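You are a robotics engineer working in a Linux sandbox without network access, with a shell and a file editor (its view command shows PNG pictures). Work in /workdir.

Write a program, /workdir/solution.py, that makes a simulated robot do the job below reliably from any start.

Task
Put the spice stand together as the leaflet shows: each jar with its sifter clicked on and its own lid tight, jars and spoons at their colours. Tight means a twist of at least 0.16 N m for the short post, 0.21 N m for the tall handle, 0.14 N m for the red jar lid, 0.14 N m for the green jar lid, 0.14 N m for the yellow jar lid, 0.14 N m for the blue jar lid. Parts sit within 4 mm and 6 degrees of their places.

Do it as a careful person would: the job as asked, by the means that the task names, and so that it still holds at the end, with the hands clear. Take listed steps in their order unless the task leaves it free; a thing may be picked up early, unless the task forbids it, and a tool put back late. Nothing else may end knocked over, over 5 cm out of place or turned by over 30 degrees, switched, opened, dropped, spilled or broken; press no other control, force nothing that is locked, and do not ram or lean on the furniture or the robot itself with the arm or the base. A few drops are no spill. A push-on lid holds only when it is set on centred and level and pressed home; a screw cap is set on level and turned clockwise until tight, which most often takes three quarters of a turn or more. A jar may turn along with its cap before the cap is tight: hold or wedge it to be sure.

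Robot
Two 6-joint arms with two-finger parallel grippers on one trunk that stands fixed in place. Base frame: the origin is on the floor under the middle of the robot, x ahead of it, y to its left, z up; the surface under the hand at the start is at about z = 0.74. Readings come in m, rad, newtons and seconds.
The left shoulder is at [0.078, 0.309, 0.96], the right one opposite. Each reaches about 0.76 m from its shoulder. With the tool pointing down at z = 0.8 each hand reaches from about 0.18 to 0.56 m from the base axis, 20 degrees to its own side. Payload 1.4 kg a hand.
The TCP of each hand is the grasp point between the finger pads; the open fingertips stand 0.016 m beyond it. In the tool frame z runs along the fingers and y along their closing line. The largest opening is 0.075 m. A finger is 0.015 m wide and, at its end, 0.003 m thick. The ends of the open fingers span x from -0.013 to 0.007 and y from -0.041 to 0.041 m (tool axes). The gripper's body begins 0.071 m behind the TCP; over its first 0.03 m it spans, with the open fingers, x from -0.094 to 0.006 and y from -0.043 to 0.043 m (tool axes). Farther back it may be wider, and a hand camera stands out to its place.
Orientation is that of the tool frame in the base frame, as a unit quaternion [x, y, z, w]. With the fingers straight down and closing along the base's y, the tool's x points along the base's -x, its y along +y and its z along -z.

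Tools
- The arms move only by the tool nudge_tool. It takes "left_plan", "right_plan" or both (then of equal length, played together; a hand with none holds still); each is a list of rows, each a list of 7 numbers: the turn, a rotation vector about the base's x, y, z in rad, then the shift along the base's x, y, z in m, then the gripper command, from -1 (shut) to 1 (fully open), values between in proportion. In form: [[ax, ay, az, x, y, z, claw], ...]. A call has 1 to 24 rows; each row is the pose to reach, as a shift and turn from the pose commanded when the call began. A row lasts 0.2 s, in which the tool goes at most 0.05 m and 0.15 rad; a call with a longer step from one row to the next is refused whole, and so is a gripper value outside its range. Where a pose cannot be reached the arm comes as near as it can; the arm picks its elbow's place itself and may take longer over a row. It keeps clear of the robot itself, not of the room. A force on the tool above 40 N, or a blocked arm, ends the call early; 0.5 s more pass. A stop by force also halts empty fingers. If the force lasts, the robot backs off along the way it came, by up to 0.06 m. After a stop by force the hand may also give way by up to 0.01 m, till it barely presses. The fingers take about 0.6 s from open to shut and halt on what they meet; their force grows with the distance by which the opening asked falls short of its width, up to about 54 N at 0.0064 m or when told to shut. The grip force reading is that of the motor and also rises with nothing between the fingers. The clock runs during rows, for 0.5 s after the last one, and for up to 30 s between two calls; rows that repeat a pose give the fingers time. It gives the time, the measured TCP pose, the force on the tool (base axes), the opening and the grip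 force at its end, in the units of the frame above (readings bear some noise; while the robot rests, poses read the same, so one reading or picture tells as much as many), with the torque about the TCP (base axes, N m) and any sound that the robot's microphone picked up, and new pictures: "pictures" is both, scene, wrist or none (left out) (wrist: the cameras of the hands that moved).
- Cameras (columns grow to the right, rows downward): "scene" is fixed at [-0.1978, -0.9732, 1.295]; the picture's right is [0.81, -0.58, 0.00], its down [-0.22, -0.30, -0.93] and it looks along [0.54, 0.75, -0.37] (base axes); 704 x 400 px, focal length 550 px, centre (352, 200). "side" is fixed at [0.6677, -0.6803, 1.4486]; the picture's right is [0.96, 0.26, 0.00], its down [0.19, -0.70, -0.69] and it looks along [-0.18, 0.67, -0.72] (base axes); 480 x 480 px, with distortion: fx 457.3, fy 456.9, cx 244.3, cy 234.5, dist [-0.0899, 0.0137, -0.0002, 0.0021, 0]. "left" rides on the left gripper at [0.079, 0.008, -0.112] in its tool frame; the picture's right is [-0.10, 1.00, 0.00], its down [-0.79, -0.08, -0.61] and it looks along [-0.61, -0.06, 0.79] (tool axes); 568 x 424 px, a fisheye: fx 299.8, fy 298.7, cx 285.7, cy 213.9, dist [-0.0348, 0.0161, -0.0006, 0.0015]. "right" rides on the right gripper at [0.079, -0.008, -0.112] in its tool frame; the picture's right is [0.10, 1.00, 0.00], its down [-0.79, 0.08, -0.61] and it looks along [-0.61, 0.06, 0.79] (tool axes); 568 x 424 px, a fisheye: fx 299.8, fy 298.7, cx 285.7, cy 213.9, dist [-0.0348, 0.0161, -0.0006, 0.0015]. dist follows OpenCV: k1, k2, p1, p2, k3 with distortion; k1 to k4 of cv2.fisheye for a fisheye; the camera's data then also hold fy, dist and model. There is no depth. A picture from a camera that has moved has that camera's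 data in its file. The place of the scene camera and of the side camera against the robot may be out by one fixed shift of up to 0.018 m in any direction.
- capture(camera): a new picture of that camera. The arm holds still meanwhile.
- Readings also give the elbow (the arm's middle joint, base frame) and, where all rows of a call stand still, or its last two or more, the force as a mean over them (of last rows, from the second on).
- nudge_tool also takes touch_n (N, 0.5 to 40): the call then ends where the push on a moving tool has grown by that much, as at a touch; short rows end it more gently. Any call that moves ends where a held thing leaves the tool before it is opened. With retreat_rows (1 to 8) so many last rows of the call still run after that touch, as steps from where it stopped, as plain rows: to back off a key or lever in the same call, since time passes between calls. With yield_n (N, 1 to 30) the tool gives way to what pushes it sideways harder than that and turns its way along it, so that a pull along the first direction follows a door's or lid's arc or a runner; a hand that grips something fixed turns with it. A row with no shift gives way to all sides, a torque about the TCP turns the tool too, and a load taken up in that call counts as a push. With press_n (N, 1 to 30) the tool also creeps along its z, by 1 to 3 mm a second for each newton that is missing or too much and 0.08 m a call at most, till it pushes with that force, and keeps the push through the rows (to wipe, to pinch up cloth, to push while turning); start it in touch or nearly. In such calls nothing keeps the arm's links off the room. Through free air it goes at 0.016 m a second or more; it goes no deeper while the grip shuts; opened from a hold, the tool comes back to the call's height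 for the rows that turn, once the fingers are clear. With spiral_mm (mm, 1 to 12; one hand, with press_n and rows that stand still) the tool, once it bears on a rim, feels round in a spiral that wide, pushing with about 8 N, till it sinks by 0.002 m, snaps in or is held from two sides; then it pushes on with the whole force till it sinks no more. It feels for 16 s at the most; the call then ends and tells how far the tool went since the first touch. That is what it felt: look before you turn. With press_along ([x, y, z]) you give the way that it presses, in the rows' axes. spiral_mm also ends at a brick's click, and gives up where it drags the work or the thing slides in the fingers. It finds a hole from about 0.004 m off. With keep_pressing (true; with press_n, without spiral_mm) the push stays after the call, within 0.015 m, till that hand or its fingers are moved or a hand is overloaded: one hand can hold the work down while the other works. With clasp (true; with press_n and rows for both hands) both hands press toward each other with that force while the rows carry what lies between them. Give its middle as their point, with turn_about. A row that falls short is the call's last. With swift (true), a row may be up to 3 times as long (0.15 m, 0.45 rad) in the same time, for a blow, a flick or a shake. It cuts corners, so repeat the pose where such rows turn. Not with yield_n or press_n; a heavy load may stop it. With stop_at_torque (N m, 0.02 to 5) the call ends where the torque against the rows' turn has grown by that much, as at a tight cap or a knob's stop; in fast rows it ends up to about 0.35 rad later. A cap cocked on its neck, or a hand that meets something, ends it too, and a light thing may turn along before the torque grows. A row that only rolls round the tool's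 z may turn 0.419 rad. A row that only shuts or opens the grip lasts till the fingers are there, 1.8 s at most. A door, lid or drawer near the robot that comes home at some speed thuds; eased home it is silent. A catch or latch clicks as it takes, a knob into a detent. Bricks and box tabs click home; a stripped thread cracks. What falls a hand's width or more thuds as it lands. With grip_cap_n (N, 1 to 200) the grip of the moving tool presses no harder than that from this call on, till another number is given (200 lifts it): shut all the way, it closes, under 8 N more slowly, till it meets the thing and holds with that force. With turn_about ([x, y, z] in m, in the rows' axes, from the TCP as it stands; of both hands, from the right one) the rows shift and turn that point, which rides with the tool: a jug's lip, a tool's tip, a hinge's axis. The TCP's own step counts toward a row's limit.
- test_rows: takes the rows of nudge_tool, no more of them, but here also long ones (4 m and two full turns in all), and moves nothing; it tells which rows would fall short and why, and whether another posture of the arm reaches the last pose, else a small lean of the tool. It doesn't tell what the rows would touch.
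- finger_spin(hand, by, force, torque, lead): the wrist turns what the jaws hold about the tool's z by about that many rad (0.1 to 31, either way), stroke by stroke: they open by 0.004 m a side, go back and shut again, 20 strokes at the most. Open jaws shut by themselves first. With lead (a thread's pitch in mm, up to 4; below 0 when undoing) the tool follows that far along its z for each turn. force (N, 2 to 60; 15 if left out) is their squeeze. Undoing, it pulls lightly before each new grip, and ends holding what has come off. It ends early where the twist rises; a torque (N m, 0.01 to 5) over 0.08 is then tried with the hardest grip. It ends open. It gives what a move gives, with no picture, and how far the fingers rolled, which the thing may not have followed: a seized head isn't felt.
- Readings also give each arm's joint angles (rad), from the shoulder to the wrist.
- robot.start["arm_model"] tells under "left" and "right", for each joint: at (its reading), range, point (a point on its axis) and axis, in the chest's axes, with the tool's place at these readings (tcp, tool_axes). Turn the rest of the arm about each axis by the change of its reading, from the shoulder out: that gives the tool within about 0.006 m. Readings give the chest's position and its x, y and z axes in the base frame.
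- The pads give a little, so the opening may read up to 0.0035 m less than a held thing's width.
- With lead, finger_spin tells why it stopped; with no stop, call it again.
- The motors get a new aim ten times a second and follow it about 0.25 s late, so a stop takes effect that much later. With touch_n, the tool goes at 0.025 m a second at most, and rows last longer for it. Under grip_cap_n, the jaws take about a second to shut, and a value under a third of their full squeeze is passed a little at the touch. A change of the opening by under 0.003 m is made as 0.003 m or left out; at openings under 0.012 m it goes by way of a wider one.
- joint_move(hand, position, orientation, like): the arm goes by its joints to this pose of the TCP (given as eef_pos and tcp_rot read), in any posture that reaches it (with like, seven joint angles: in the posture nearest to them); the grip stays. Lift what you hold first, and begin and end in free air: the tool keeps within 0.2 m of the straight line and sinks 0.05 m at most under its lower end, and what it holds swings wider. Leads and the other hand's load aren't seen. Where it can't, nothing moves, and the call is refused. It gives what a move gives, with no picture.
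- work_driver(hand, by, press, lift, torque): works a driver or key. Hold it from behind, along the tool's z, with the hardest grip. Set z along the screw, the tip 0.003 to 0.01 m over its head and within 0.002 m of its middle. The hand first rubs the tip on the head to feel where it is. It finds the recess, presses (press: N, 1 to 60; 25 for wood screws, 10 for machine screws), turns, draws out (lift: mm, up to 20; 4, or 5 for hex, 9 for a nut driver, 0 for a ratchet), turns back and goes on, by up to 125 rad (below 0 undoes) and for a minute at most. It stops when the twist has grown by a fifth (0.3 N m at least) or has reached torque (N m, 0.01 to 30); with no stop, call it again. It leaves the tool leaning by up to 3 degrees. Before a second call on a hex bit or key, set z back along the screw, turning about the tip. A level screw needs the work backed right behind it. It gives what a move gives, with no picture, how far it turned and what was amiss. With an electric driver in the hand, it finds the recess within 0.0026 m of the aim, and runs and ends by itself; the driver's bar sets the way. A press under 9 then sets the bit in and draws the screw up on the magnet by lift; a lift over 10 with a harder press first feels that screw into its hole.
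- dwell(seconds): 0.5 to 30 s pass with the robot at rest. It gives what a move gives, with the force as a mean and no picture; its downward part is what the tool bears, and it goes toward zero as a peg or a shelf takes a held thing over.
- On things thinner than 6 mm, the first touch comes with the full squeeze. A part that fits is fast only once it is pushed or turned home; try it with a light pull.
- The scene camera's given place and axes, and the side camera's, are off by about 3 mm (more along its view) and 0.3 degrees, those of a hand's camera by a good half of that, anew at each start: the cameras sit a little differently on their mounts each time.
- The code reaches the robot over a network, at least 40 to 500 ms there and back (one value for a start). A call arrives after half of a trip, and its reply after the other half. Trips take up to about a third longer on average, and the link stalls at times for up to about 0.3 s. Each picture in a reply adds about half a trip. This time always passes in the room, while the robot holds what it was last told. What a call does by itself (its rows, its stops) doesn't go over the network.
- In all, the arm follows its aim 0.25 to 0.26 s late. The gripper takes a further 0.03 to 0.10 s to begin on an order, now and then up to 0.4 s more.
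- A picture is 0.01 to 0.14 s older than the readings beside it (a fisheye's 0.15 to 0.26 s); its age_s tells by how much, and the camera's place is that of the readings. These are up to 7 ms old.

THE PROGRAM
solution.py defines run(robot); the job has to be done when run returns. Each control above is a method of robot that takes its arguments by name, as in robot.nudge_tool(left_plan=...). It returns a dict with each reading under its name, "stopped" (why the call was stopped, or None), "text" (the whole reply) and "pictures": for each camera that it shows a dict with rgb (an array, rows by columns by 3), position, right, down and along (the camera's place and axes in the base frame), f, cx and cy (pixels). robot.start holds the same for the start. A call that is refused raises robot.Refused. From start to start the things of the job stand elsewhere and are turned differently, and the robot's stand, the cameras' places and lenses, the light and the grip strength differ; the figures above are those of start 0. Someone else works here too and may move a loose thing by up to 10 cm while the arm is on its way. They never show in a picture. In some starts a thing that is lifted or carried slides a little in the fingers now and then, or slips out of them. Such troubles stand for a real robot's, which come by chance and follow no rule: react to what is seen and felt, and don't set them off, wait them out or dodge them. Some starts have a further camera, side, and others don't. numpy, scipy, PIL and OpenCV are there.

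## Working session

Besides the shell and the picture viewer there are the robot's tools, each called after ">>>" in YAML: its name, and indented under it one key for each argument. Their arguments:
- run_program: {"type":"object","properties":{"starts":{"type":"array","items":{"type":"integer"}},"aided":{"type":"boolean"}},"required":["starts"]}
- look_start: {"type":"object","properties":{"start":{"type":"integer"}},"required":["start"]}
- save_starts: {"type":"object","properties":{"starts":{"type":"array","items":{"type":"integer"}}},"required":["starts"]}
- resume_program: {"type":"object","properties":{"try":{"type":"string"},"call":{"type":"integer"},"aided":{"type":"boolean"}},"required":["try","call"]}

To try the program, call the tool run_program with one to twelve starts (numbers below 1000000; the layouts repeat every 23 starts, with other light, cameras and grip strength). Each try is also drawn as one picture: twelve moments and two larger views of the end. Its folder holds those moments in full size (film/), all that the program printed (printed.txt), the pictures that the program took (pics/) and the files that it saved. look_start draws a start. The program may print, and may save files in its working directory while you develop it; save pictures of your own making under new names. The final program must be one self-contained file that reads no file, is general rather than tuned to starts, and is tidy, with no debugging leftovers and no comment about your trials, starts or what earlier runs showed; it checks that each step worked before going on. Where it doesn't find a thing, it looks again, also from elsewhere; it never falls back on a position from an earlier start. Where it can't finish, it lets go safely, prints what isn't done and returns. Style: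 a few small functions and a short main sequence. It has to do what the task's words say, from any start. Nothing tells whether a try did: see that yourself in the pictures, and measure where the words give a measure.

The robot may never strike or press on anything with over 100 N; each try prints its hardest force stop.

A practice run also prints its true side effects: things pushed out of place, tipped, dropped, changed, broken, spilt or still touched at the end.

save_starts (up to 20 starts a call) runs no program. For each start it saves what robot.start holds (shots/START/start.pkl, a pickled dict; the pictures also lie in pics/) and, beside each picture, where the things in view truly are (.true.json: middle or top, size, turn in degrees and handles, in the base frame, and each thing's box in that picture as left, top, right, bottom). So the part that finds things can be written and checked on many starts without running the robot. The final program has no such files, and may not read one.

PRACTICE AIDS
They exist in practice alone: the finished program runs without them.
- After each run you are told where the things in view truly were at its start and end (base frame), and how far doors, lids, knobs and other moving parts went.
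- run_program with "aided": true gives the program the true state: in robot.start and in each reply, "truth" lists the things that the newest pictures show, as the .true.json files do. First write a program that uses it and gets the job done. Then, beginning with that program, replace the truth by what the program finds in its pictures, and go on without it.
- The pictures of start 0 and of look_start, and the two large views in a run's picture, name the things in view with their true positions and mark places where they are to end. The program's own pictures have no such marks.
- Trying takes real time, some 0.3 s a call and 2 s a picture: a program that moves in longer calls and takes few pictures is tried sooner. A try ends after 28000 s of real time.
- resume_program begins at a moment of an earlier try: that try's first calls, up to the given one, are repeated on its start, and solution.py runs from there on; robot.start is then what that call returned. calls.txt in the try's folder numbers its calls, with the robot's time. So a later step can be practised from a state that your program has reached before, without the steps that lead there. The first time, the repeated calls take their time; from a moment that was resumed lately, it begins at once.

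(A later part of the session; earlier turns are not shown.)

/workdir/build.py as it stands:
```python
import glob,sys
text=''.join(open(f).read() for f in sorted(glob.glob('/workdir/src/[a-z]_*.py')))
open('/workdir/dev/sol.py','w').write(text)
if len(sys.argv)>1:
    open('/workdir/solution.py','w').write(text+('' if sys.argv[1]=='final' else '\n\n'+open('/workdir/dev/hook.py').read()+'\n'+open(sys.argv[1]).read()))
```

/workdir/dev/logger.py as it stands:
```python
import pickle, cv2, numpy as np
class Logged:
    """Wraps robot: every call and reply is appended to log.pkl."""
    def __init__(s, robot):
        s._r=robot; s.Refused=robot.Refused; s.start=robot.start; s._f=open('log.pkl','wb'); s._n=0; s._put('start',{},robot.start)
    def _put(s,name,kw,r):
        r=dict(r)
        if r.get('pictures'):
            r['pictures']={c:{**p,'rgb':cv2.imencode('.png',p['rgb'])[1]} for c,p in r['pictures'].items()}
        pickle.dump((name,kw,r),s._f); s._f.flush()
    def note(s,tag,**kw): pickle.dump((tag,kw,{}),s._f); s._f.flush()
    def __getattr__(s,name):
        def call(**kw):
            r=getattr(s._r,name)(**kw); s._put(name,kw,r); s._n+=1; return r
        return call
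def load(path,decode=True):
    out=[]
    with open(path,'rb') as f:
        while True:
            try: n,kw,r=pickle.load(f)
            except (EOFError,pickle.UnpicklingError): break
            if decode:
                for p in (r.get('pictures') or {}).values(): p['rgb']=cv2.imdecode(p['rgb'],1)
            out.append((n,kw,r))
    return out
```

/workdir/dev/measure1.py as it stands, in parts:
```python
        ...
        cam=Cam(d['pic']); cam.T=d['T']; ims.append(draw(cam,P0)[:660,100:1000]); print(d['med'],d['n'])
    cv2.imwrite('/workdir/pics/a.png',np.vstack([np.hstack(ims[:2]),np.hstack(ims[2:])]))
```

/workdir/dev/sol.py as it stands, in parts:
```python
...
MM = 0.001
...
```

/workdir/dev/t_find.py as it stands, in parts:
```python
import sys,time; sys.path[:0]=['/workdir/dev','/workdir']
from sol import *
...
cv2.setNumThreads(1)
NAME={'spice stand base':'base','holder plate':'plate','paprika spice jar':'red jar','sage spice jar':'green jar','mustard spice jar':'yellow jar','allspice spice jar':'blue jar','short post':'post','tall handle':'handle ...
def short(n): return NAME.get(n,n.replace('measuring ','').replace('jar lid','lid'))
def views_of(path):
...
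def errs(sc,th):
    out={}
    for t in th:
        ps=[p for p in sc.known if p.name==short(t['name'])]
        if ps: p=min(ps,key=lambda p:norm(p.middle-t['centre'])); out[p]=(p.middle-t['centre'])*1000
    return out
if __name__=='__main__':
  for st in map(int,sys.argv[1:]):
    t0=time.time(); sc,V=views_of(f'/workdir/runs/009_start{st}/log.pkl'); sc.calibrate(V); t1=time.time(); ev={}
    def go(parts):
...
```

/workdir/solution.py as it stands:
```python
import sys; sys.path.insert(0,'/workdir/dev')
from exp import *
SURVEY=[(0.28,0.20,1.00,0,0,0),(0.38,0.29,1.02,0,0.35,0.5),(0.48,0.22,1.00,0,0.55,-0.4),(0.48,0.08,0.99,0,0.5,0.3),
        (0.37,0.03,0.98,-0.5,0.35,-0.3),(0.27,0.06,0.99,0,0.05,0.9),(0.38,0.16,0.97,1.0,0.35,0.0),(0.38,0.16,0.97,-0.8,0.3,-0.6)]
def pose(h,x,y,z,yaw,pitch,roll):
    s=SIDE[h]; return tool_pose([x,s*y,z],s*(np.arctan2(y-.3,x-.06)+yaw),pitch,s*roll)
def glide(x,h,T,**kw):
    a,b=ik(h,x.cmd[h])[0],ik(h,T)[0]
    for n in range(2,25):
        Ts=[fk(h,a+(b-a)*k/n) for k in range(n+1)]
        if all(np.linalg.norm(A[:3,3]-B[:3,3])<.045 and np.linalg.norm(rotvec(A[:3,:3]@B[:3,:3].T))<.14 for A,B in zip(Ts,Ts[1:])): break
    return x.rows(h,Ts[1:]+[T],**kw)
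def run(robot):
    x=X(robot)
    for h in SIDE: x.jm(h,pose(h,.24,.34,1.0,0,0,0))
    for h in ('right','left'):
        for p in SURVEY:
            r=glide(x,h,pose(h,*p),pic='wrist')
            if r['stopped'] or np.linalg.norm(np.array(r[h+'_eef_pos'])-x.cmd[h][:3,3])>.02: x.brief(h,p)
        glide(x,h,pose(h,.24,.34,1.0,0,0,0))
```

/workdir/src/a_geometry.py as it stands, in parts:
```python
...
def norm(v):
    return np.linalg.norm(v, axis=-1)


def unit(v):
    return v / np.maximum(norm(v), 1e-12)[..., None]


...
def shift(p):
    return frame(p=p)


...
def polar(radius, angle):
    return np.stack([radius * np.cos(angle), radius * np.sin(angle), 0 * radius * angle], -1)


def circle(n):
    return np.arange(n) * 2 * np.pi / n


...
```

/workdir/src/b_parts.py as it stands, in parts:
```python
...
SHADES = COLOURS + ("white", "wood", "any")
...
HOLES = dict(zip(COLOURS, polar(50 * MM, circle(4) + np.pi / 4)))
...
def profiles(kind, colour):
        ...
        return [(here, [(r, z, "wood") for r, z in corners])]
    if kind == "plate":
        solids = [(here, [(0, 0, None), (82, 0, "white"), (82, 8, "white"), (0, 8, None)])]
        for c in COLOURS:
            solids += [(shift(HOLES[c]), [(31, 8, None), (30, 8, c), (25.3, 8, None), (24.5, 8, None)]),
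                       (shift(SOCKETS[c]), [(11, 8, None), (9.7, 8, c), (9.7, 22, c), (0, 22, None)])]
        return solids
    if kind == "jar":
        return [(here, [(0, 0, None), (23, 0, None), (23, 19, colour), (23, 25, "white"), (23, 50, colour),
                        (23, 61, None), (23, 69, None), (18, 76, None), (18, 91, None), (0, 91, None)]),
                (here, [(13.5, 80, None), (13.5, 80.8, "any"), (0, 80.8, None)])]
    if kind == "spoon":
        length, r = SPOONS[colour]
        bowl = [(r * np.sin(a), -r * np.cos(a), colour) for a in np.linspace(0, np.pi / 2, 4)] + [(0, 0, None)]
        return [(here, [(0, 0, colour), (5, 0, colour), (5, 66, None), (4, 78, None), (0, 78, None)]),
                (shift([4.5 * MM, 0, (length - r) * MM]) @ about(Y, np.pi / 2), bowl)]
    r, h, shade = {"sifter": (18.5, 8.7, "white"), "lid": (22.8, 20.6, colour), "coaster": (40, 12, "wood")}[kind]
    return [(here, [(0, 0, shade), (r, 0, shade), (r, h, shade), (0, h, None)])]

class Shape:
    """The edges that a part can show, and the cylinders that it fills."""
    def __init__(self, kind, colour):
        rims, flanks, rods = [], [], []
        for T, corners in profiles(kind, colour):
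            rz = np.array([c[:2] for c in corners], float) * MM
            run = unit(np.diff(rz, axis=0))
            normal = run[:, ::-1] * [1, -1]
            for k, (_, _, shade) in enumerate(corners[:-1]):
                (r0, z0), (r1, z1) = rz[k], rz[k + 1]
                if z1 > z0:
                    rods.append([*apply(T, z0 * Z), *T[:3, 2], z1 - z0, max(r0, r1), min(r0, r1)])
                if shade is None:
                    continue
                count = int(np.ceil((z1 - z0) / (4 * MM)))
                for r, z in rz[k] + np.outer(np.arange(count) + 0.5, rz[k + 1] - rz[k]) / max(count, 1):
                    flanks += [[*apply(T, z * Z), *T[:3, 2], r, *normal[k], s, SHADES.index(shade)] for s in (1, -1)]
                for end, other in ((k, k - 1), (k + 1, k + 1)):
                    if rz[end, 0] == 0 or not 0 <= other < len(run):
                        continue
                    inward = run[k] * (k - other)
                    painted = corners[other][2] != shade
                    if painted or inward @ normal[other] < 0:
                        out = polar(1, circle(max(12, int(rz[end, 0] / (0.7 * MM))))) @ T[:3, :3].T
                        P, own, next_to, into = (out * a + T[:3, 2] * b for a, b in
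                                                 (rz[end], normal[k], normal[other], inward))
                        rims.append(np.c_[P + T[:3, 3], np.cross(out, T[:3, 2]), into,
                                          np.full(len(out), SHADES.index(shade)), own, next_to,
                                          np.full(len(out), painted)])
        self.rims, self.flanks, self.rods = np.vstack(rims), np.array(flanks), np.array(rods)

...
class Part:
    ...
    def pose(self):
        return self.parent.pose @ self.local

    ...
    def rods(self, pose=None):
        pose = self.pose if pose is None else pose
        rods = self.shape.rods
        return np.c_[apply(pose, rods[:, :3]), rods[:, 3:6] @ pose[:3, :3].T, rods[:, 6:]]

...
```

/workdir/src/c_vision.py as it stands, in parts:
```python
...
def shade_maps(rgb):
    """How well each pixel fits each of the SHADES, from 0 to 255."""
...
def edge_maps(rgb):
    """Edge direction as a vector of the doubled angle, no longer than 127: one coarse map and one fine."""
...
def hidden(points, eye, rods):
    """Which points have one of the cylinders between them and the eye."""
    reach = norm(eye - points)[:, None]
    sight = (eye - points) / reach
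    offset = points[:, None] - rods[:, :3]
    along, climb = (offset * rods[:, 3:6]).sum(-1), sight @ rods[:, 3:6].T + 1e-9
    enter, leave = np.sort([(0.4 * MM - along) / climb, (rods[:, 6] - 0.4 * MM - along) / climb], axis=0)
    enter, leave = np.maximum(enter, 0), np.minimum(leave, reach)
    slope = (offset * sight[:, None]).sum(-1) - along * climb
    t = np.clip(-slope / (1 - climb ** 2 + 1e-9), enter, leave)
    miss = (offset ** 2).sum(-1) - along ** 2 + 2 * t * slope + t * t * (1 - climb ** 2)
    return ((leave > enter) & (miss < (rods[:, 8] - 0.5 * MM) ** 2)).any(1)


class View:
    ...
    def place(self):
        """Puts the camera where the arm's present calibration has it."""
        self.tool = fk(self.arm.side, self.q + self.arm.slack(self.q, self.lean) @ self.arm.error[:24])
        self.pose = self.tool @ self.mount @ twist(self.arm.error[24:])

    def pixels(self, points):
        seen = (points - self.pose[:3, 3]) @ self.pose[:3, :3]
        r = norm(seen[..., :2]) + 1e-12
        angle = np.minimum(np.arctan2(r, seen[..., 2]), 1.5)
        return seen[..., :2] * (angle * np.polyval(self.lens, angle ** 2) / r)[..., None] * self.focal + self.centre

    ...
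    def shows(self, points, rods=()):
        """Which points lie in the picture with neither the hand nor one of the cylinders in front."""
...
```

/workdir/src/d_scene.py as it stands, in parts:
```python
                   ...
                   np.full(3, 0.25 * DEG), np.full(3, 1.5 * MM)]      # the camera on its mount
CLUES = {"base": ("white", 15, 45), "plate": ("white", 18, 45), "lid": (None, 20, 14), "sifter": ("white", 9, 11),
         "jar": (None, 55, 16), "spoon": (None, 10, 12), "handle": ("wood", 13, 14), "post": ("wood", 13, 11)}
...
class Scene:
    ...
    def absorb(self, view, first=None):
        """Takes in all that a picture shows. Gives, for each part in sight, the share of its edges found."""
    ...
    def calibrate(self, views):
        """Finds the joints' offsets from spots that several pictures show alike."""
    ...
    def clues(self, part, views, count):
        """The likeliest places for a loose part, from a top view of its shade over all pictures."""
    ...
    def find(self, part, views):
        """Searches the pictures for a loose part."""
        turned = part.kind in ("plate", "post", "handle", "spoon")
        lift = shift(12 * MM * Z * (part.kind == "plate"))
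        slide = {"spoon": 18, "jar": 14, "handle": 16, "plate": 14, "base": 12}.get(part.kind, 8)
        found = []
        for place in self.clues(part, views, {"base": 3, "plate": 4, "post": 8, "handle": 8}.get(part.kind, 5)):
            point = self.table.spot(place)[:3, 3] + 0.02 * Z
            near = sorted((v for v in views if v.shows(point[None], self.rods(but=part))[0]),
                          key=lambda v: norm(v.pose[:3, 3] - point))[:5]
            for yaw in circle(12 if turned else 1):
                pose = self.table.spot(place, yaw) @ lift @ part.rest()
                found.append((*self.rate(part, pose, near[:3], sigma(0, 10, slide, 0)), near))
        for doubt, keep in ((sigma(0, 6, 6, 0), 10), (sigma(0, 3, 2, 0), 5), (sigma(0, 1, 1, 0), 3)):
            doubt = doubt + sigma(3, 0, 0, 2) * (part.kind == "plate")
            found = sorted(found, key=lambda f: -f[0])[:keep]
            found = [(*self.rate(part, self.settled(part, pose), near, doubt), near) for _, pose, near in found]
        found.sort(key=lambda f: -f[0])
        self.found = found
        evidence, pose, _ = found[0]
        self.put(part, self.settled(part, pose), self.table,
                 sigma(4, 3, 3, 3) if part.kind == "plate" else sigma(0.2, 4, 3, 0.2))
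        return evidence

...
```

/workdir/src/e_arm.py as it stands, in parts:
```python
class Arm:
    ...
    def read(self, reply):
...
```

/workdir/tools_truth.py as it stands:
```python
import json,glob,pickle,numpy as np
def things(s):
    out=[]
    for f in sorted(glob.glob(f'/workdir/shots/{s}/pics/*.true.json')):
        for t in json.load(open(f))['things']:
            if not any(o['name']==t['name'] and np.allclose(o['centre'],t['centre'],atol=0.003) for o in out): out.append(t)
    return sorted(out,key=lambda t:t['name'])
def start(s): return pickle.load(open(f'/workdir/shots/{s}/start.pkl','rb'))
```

View /workdir/pics/f0.png

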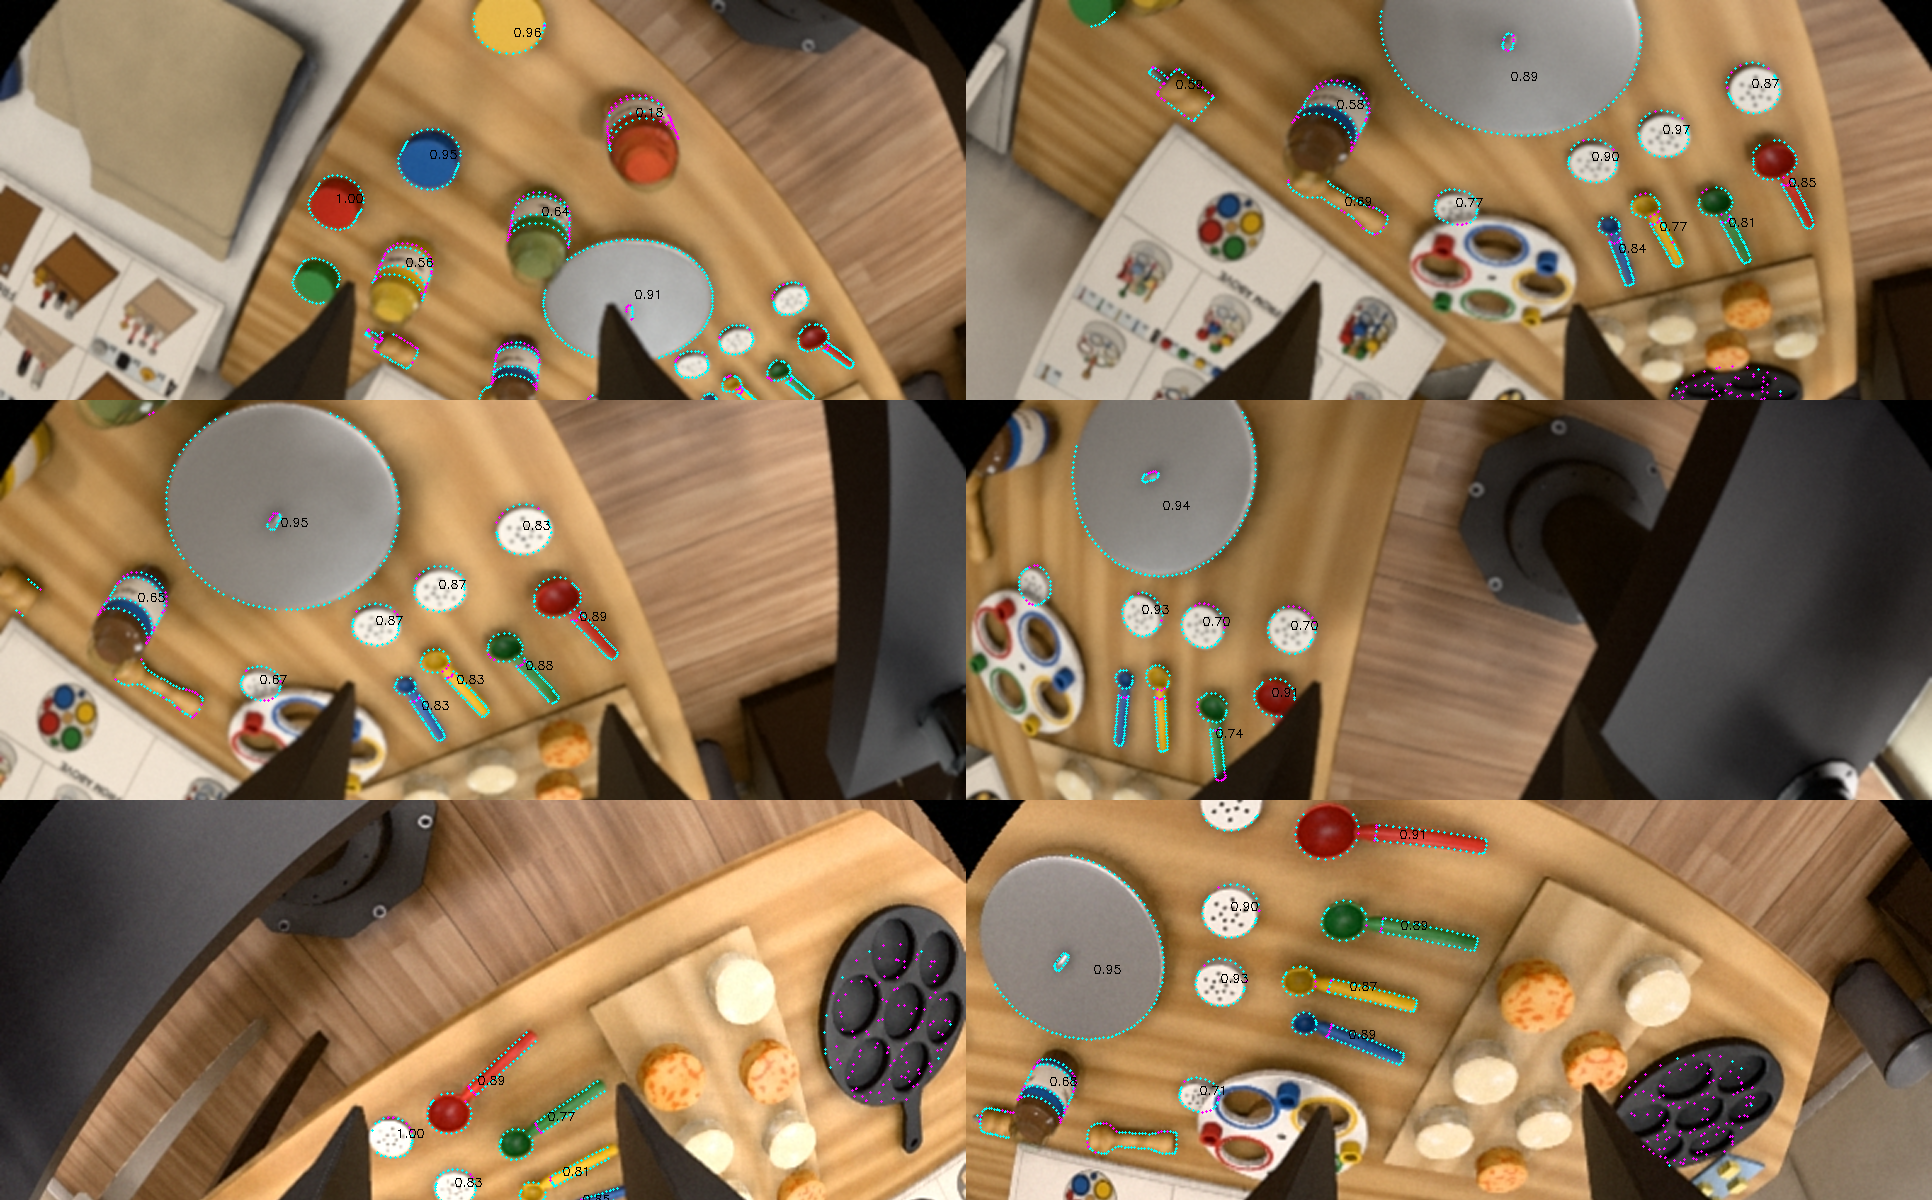

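```bash
cd /workdir; cat > /tmp/j.py <<'E'
import sys; sys.path[:0]=['/workdir/dev']
from t_find import *
sc,V=views_of('/workdir/runs/009_start0/log.pkl'); sc.calibrate(V)
for p in sc.all[:14]:
    if p.kind!='plate': sc.find(p,V)
for k in range(2):
    for v in V: sc.absorb(v)
row=[]
for p in sc.jars:
    c=p.pose[:3,3]+.05*Z
    vs=[v for v in V if v.shows(c+np.array([[0,0,.04],[0,0,-.04]])).all()]
    vs.sort(key=lambda v:unit(v.pose[:3,3]-c)[2])
    col=[]
    for v in (vs[0],vs[len(vs)//2],vs[-1]):
        v.place(); e=unit(v.pose[:3,3]-c); b=unit(np.cross(Z,e)); up=np.cross(e,b); i,j=np.meshgrid(np.arange(-40,40,.25),np.arange(60,-60,-.25))
        im=cv2.remap(v.rgb,v.pixels(c+(i[...,None]*b+j[...,None]*up)*MM).astype(np.float32),None,cv2.INTER_CUBIC)[...,::-1].copy()
        for r,z in ((23,0),(23,19),(23,25),(23,50),(23,61),(13.5,80.8),(18,91)):
            P=p.pose[:3,3]+polar(r*MM,circle(24))+z*MM*Z; d=P-v.pose[:3,3]; P=v.pose[:3,3]+d*(((c-v.pose[:3,3])@e)/(d@e))[:,None]-c
            for x,y in zip(P@b,P@up): cv2.circle(im,(int(160+x*4000),int(240-y*4000)),1,(255,0,255) if z!=91 else (255,255,0),-1)
        col.append(im)
    row.append(np.hstack(col))
cv2.imwrite('pics/a.png',np.vstack([np.hstack(row[:2]),np.hstack(row[2:])]))
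E
python3 /tmp/j.py
```

```text
(no output)
```

View /workdir/pics/a.png

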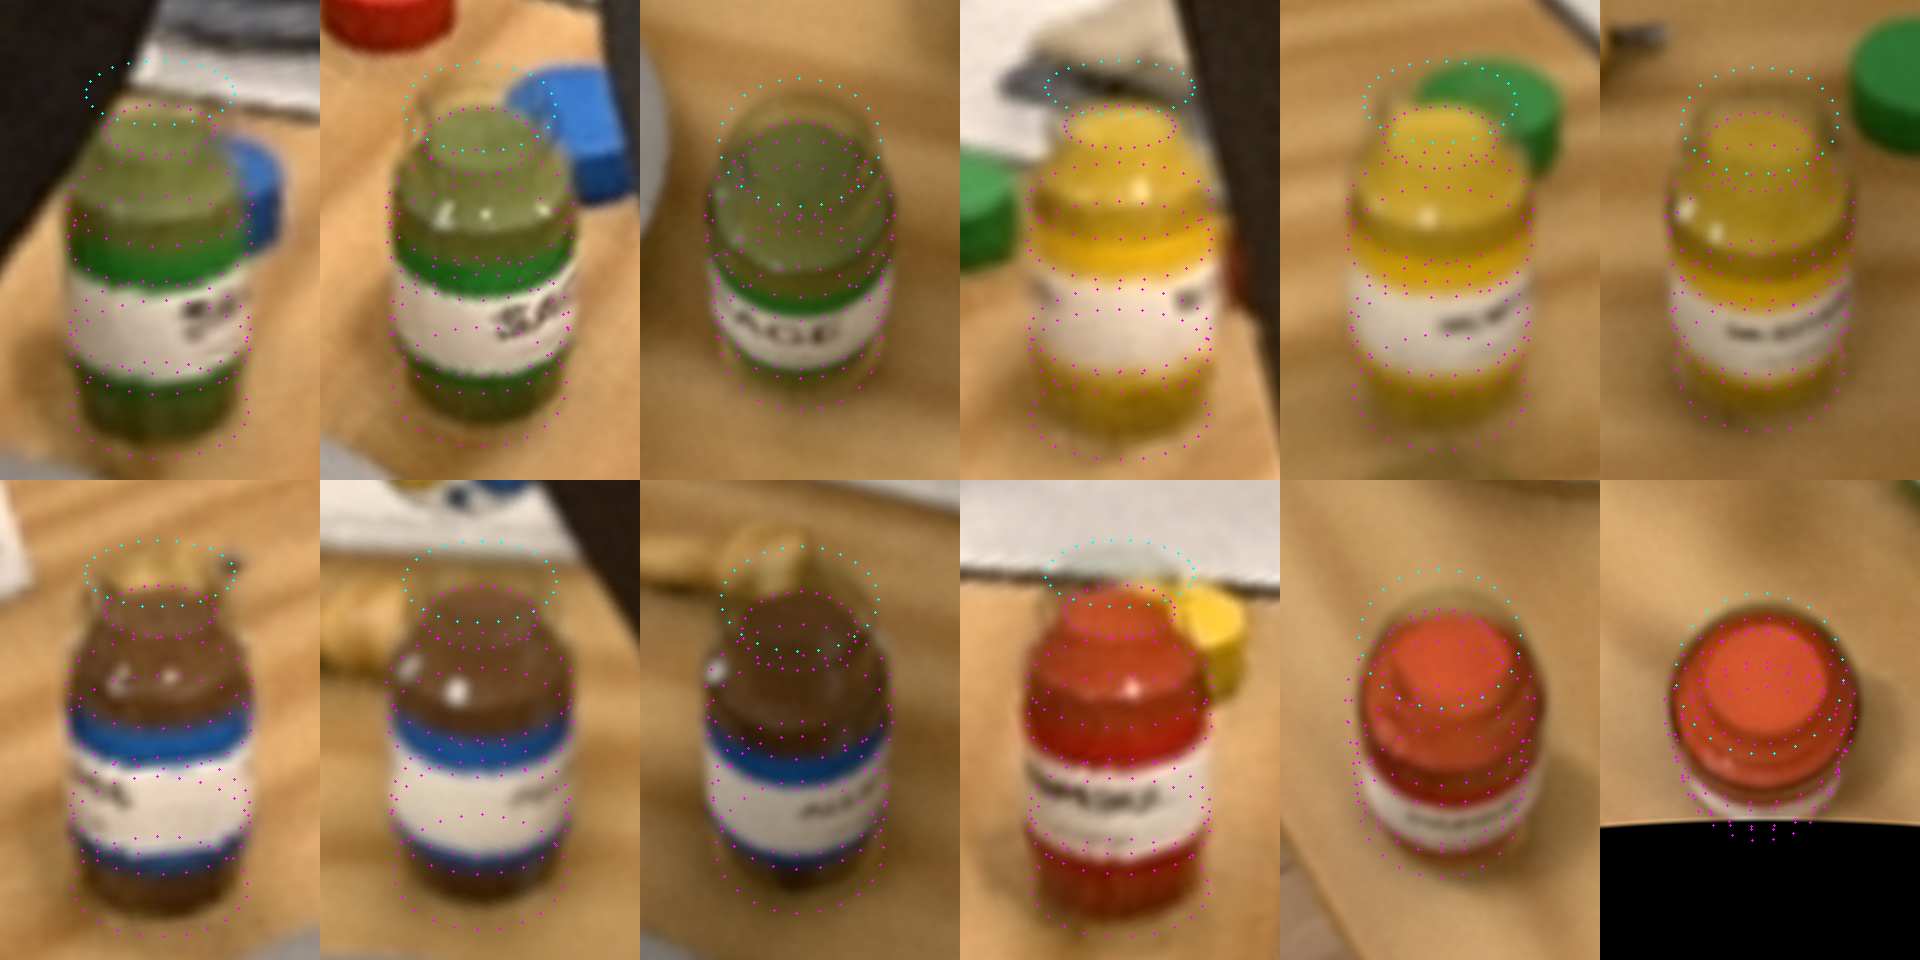

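```bash
cd /workdir; python3 - <<'E'
import re
def sub(f,a,b):
    s=open(f).read(); assert a in s,(f,a); open(f,'w').write(s.replace(a,b))
sub('src/b_parts.py','''        return [(here, [(0, 0, None), (23, 0, None), (23, 19, colour), (23, 25, "white"), (23, 50, colour),
                        (23, 61, None), (23, 69, None), (18, 76, None), (18, 91, None), (0, 91, None)]),
                (here, [(13.5, 80, None), (13.5, 80.8, "any"), (0, 80.8, None)])]''','''        spice = "any" if colour == "blue" else colour
        return [(here, [(23, 0, "glass"), (23, 70, "glass"), (18, 78, "glass"), (18, 91, None)]),
                (here, [(23, 19, None), (23, 25, "white"), (23, 50, colour), (23, 60, None), (23, 60.5, None)]),
                (here, [(21, 61, spice), (21, 69, spice), (13.7, 77, spice), (13.7, 80.8, spice), (0, 80.8, None)])]''')
sub('src/b_parts.py','max(r0, r1), min(r0, r1)])\n                if shade is None:','max(r0, r1), min(r0, r1) * (shade != "glass")])\n                if shade not in SHADES:')
sub('src/d_scene.py','"plate": ("white", 18, 45)','"plate": ("blue", 20, 22)')
sub('src/d_scene.py','''lift = shift(12 * MM * Z * (part.kind == "plate"))''','''lift = shift((12 * MM * Z - HOLES["blue"]) * (part.kind == "plate"))''')
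sub('src/d_scene.py','"plate": 4,','"plate": 6,')
sub('src/c_vision.py','(miss < (rods[:, 8] - 0.5 * MM) ** 2)','(miss < np.maximum(rods[:, 8] - 0.5 * MM, 0) ** 2)')
E
python3 build.py; (python3 dev/t_find.py 0 2 3 4 5 11 > /tmp/o1 & python3 dev/t_find.py 12 14 16 20 21 22 > /tmp/o2; wait); cat /tmp/o1 /tmp/o2
```

```text
0 t 4.1 7.7 11.8 bbas 0.60/0.21 s0.94 ppla 0.46/0.00 s0.59 glid 0.69/0.17 s1.00 ylid 0.43/0.19 s0.98 blid 0.69/0.15 s1.00 rlid 0.75/0.22 s1.00 ssif 0.75/0.74 s0.83 ssif 0.74/0.74 s0.93 ssif 0.74/0.58 s0.90 ssif 0.58/0.32 s0.91 gjar 0.42/0.15 s0.71 yjar 0.47/0.19 s0.73 bjar 0.49/0.23 s0.72 rjar 0.40/0.19 s0.57 gspo 0.70/0.00 s0.88 yspo 0.64/0.00 s0.94 bspo 0.67/0.00 s0.86 rspo 0.70/0.00 s0.91 hhan 0.53/0.52 s0.43 OFF294 ppos 0.29/0.26 s0.51 | err 6.3
2 t 3.8 7.9 9.1 bbas 0.59/0.24 s0.95 OFF10 ppla 0.59/0.20 s0.80 glid 0.82/0.15 s1.00 OFF14 ylid 0.65/0.21 s0.92 blid 0.70/0.36 s1.00 rlid 0.81/0.18 s1.00 OFF13 ssif 0.65/0.56 s0.87 ssif 0.56/0.54 s0.90 ssif 0.54/0.33 s0.92 ssif 0.33/0.31 s0.22 gjar 0.41/0.17 s0.74 OFF12 yjar 0.53/0.17 s0.79 OFF12 bjar 0.52/0.24 s0.77 OFF10 rjar 0.42/0.18 s0.59 OFF10 gspo 0.72/0.00 s0.89 yspo 0.59/0.00 s1.00 bspo 0.07/0.05 s0.09 OFF446 rspo 0.70/0.00 s0.89 hhan 0.55/0.54 s0.39 OFF561 ppos 0.33/0.31 s0.61 OFF12 | err 10.0
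3 t 3.4 6.4 9.6 bbas 0.71/0.25 s0.95 ppla 0.50/0.00 s0.63 OFF9 glid 0.83/0.16 s1.00 ylid 0.69/0.21 s0.93 blid 0.71/0.16 s0.96 rlid 0.65/0.23 s1.00 ssif 0.74/0.74 s0.93 ssif 0.74/0.70 s0.75 ssif 0.70/0.70 s0.72 ssif 0.70/0.28 s0.90 gjar 0.37/0.11 s0.54 yjar 0.48/0.18 s0.71 bjar 0.56/0.22 s0.67 OFF9 rjar 0.45/0.17 s0.61 gspo 0.68/0.00 s0.89 yspo 0.61/0.00 s1.00 bspo 0.67/0.00 s0.90 rspo 0.66/0.00 s0.89 hhan 0.46/0.45 s0.54 OFF243 ppos 0.34/0.00 s0.39 OFF372 | err 7.4
4 t 3.6 6.7 9.8 bbas 0.64/0.21 s0.95 ppla 0.62/0.18 s0.80 glid 0.68/0.18 s1.00 OFF10 ylid 0.44/0.16 s0.59 blid 0.69/0.15 s1.00 rlid 0.74/0.19 s1.00 OFF9 ssif 0.68/0.66 s0.92 ssif 0.66/0.64 s0.92 ssif 0.64/0.56 s0.93 ssif 0.56/0.33 s0.87 gjar 0.49/0.20 s0.72 yjar 0.48/0.23 s0.77 bjar 0.57/0.24 s0.75 rjar 0.48/0.14 s0.64 gspo 0.71/0.00 s0.82 yspo 0.69/0.00 s0.76 bspo 0.72/0.00 s0.85 rspo 0.72/0.00 s0.82 hhan 0.52/0.52 s0.81 ppos 0.39/0.39 s0.33 OFF644 | err 6.6
5 t 3.2 6.3 10.5 bbas 0.71/0.25 s0.93 OFF9 ppla 0.67/0.16 s0.83 glid 0.72/0.17 s1.00 OFF12 ylid 0.66/0.21 s0.93 blid 0.73/0.15 s1.00 rlid 0.80/0.17 s1.00 OFF13 ssif 0.75/0.70 s0.90 ssif 0.70/0.69 s0.90 ssif 0.69/0.60 s0.88 ssif 0.60/0.25 s0.85 gjar 0.42/0.18 s0.64 OFF11 yjar 0.52/0.17 s0.65 OFF11 bjar 0.59/0.21 s0.72 OFF11 rjar 0.47/0.15 s0.59 OFF10 gspo 0.69/0.00 s0.83 yspo 0.62/0.43 s0.81 bspo 0.72/0.00 s0.83 rspo 0.73/0.00 s0.88 hhan 0.59/0.49 s0.78 OFF12 ppos 0.43/0.00 s0.39 OFF417 | err 9.8
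11 t 3.3 6.6 8.4 bbas 0.61/0.21 s0.94 ppla 0.54/0.17 s0.83 glid 0.75/0.21 s1.00 ylid 0.58/0.17 s0.92 blid 0.78/0.14 s1.00 rlid 0.63/0.21 s0.96 ssif 0.75/0.72 s0.82 ssif 0.72/0.66 s0.92 ssif 0.66/0.54 s0.87 ssif 0.54/0.34 s0.90 gjar 0.41/0.17 s0.62 yjar 0.35/0.20 s0.64 bjar 0.39/0.22 s0.67 rjar 0.37/0.14 s0.48 gspo 0.71/0.00 s0.81 yspo 0.57/0.41 s0.43 bspo 0.32/0.04 s0.00 rspo 0.70/0.00 s0.83 hhan 0.67/0.00 s0.88 ppos 0.43/0.00 s0.69 | err 4.5
12 t 3.8 7.2 11.1 bbas 0.64/0.26 s0.94 ppla 0.64/0.15 s0.81 glid 0.81/0.14 s1.00 ylid 0.65/0.21 s0.88 blid 0.76/0.11 s1.00 rlid 0.75/0.18 s1.00 ssif 0.67/0.67 s0.86 ssif 0.67/0.59 s0.82 ssif 0.59/0.57 s0.82 ssif 0.57/0.28 s0.84 gjar 0.36/0.14 s0.60 yjar 0.45/0.16 s0.69 bjar 0.57/0.16 s0.74 rjar 0.39/0.13 s0.58 gspo 0.70/0.00 s0.82 yspo 0.67/0.00 s0.84 bspo 0.70/0.00 s0.90 rspo 0.69/0.00 s0.82 hhan 0.47/0.47 s0.64 ppos 0.36/0.34 s0.50 OFF495 | err 3.1
14 t 3.5 6.5 9.1 bbas 0.57/0.19 s0.95 ppla 0.45/0.00 s0.67 OFF9 glid 0.72/0.15 s0.99 ylid 0.47/0.20 s0.95 blid 0.74/0.16 s1.00 rlid 0.78/0.21 s1.00 ssif 0.73/0.72 s0.89 ssif 0.72/0.64 s0.87 OFF9 ssif 0.64/0.63 s0.93 ssif 0.63/0.27 s0.96 gjar 0.35/0.14 s0.64 yjar 0.49/0.15 s0.68 bjar 0.58/0.22 s0.72 rjar 0.46/0.16 s0.63 gspo 0.68/0.00 s0.89 OFF10 yspo 0.62/0.00 s0.84 bspo 0.66/0.00 s0.85 OFF10 rspo 0.66/0.38 s0.89 OFF10 hhan 0.61/0.46 s0.87 ppos 0.46/0.34 s0.76 | err 7.7
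16 t 4.2 6.3 8.5 bbas 0.64/0.22 s0.95 ppla 0.58/0.15 s0.80 glid 0.56/0.18 s1.00 OFF14 ylid 0.46/0.22 s1.00 blid 0.55/0.12 s0.92 rlid 0.69/0.23 s1.00 OFF13 ssif 0.72/0.64 s0.87 ssif 0.64/0.58 s0.77 ssif 0.58/0.53 s0.77 ssif 0.53/0.40 s0.77 gjar 0.29/0.17 s0.66 OFF11 yjar 0.38/0.17 s0.63 OFF12 bjar 0.36/0.24 s0.70 OFF15 rjar 0.36/0.20 s0.60 OFF11 gspo 0.65/0.00 s0.94 yspo 0.55/0.00 s0.00 bspo 0.07/0.06 s0.10 OFF487 rspo 0.64/0.00 s0.81 hhan 0.47/0.46 s0.36 OFF431 ppos 0.39/0.39 s0.33 OFF368 | err 11.0
20 t 4.0 6.5 8.8 bbas 0.67/0.23 s0.93 ppla 0.45/0.00 s0.61 glid 0.77/0.18 s1.00 ylid 0.63/0.22 s0.93 blid 0.75/0.17 s0.98 rlid 0.81/0.21 s1.00 ssif 0.71/0.69 s0.93 ssif 0.69/0.63 s0.93 ssif 0.63/0.57 s0.90 ssif 0.57/0.31 s0.93 gjar 0.49/0.17 s0.62 yjar 0.55/0.19 s0.79 bjar 0.58/0.24 s0.82 rjar 0.55/0.20 s0.66 gspo 0.67/0.00 s0.90 yspo 0.59/0.00 s0.82 bspo 0.66/0.00 s0.86 rspo 0.70/0.00 s0.90 hhan 0.51/0.48 s0.77 ppos 0.37/0.34 s0.78 | err 4.2
21 t 4.0 6.5 9.0 bbas 0.67/0.20 s0.94 ppla 0.58/0.16 s0.73 OFF11 glid 0.74/0.16 s1.00 ylid 0.58/0.22 s1.00 blid 0.71/0.13 s1.00 rlid 0.66/0.19 s0.98 ssif 0.74/0.69 s0.97 ssif 0.69/0.60 s0.88 OFF10 ssif 0.60/0.30 s0.84 OFF9 ssif 0.34/0.30 s0.47 gjar 0.44/0.16 s0.71 yjar 0.41/0.16 s0.62 bjar 0.59/0.22 s0.72 OFF10 rjar 0.41/0.16 s0.58 gspo 0.68/0.00 s0.88 OFF10 yspo 0.58/0.38 s0.79 OFF12 bspo 0.34/0.17 s0.00 rspo 0.68/0.00 s0.88 OFF10 hhan 0.43/0.34 s0.65 ppos 0.50/0.41 s0.80 | err 8.7
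22 t 4.2 6.1 9.2 bbas 0.64/0.29 s0.95 OFF14 ppla 0.63/0.18 s0.75 OFF13 glid 0.65/0.16 s1.00 OFF14 ylid 0.42/0.17 s0.97 blid 0.42/0.15 s0.99 rlid 0.73/0.30 s1.00 OFF14 ssif 0.70/0.69 s0.87 OFF14 ssif 0.69/0.65 s0.86 ssif 0.65/0.32 s0.90 OFF15 ssif 0.32/0.25 s0.34 gjar 0.43/0.15 s0.73 OFF15 yjar 0.47/0.18 s0.73 OFF14 bjar 0.58/0.26 s0.76 OFF14 rjar 0.48/0.22 s0.65 OFF14 gspo 0.68/0.00 s0.81 OFF14 yspo 0.65/0.00 s0.84 OFF14 bspo 0.65/0.50 s0.79 OFF13 rspo 0.68/0.00 s0.81 OFF15 hhan 0.57/0.00 s0.86 OFF14 ppos 0.48/0.43 s0.87 OFF14 | err 14.2
```

```bash
cd /workdir; cat > dev/t_cache.py <<'E'
from t_find import *
import pickle
for st in map(int,sys.argv[1:]):
    sc,V=views_of(f'/workdir/runs/009_start{st}/log.pkl'); sc.calibrate(V)
    for parts in (sc.all[:14],sc.spoons):
        for p in parts:
            if sc.find(p,V)<(.34 if p.kind in('sifter','spoon') else .2): p.parent=None
        for v in V: sc.absorb(v)
    E=errs(sc,things(st)); ps=[p for p in E if p.kind in('base','lid','jar','sifter')]; A=np.array([p.middle for p in ps]); B=A-np.array([E[p] for p in ps])/1000
    a,b=A[:,0]+1j*A[:,1],B[:,0]+1j*B[:,1]; k=np.polyfit(b,a,1)
    print(st,'mean',(A-B).mean(0).round(4)*1000,'scale %.4f rot %.2f'%(abs(k[0]),np.degrees(np.angle(k[0]))),'res mm %.1f'%(np.std(a-np.polyval(k,b))*1000),'table',(sc.table.pose[2,3]).round(4),*[np.degrees(a.error[:6]).round(1) for a in sc.arms])
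    tr={t['name']:t for t in things(st)}; truth={}
    for n in ('short post','tall handle'):
        c=np.polyval(k,complex(*tr[n]['centre'][:2])); truth[n.split()[1]]=(np.array([c.real,c.imag]),tr[n]['yaw']+90*('handle' in n))
    for v in V: v.shades=v.edges=None
    pickle.dump((sc,V,truth),open(f'/tmp/sc{st}.pkl','wb'))
E
cd dev; (python3 t_cache.py 0 2 3 4 5 11 > /tmp/o1 & python3 t_cache.py 12 14 16 20 21 22 > /tmp/o2; wait); cat /tmp/o1 /tmp/o2
cat > t_wood.py <<'E'
from t_find import *
import pickle
ALL=[0,2,3,4,5,11,12,14,16,20,21,22]
def cached(st):
    sc,V,truth=pickle.load(open(f'/tmp/sc{st}.pkl','rb'))
    for v in V: v.shades,v.edges=shade_maps(v.rgb),edge_maps(v.rgb)
    for p in sc.all: p.shape=Shape(p.kind,p.colour)
    return sc,V,truth
def top(sc,V,z=.0135,px=.002):
    G=np.stack(np.meshgrid(np.arange(.86,.12,-px),np.arange(.42,-.5,-px),[sc.table.pose[2,3]+z],indexing='ij'),-1)[:,:,0]; tot=0; W=0
    for v in V:
        u=v.pixels(G).astype(np.float32); w=(norm(G-v.pose[:3,3])/.3)**-5*(u[...,1]<260)*(cv2.remap(v.shades[...,-1],u,None,1)>200)
        tot=tot+w[...,None]*cv2.remap(v.rgb,u,None,1); W=W+w
    return (tot/(W[...,None]+1e-6)).astype(np.uint8)[...,::-1].copy(), lambda p:(int((.42-p[1])/px),int((.86-p[0])/px))
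if __name__=='__main__':
    ims=[]
    for st in ALL:
        sc,V,truth=cached(st); im,P=top(sc,V)
        for k,c in enumerate(sc.clues(sc.post,V,10)): cv2.putText(im,str(k),P(c+[-.008,.008,0]),0,.45,(255,0,0),1)
        ims.append(im)
    cv2.imwrite('/workdir/pics/a.png',np.vstack([np.hstack(ims[i:i+4]) for i in range(0,12,4)]))
E
python3 t_wood.py
```

```text
0 mean [-5.9  0.9 -0.1] scale 1.0032 rot 0.06 res mm 0.4 table 0.7395 [ 0.7 -0.2  0.2  1.3  1.  -3.6] [ 0.  -0.3  0.2  1.4 -1.  -1.4]
2 mean [9.  5.5 0.8] scale 0.9998 rot 0.90 res mm 0.6 table 0.7405 [-0.9  0.9 -1.1  0.8 -0.3 -1.2] [ 1.4 -1.7  1.  -3.5  1.3  3.2]
3 mean [ 2.5 -5.9  0.5] scale 1.0039 rot -0.76 res mm 0.6 table 0.7402 [-0.2 -0.6 -0.3 -0.9 -2.7 -3.2] [ 0.2 -0.7  0.3 -0.6  2.3  0.1]
4 mean [ 4.8  5.6 -0.3] scale 1.0046 rot 0.70 res mm 0.3 table 0.7393 [-1.1  0.3 -0.6  0.7 -0.3 -3.1] [ 0.1 -1.1  0.4 -2.5 -1.9  0.8]
5 mean [9.2 4.  0.9] scale 1.0031 rot 0.80 res mm 0.4 table 0.7405 [-0.4 -0.1 -0.6 -0.5  0.3 -2.2] [ 0.4 -1.1  0.1 -2.8 -1.2 -2.8]
11 mean [ 0.  -4.9 -0.2] scale 1.0030 rot -0.30 res mm 0.6 table 0.7395 [ 0.3 -0.2 -0.1 -0.2  0.   2.3] [ 0.  -0.4  0.1 -0.   1.1 -2.5]
12 mean [1.9 1.8 1. ] scale 1.0012 rot 0.47 res mm 0.5 table 0.7406 [-0.5 -0.3 -0.1  0.7  0.1  3. ] [ 0.6 -1.3  0.6 -1.2  0.1 -2.2]
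14 mean [-6.3  2.5 -0.4] scale 1.0016 rot 0.56 res mm 0.7 table 0.7392 [-0.   0.7 -0.5  2.8  0.7 -1.5] [ 0.9 -1.   1.  -0.2  0.3 -1.6]
16 mean [-8.6 -6.   0.1] scale 1.0071 rot -1.25 res mm 0.4 table 0.7396 [ 1.3 -1.2  0.8 -0.9  0.9  2.2] [-1.1  0.8 -0.2  3.7  0.6 -0.4]
20 mean [-3.8 -1.5  1.6] scale 1.0020 rot -0.58 res mm 0.5 table 0.7412 [ 0.7 -1.3  0.6 -0.7  0.5 -1.9] [-0.3 -0.7  0.5  0.7 -0.1  2.2]
21 mean [-3.5  6.9  1.8] scale 1.0039 rot 0.66 res mm 0.4 table 0.7414 [-0.3 -0.1  0.2  2.1  1.  -2.9] [ 0.4 -1.8  0.9 -0.5 -1.4  1.9]
22 mean [-14.1  -2.3   0.6] scale 1.0030 rot -0.05 res mm 0.4 table 0.7398 [-0.4 -0.1  0.5  2.6 -1.  -0.1] [-0.7 -0.3  0.4  3.3 -1.1 -1.6]
```

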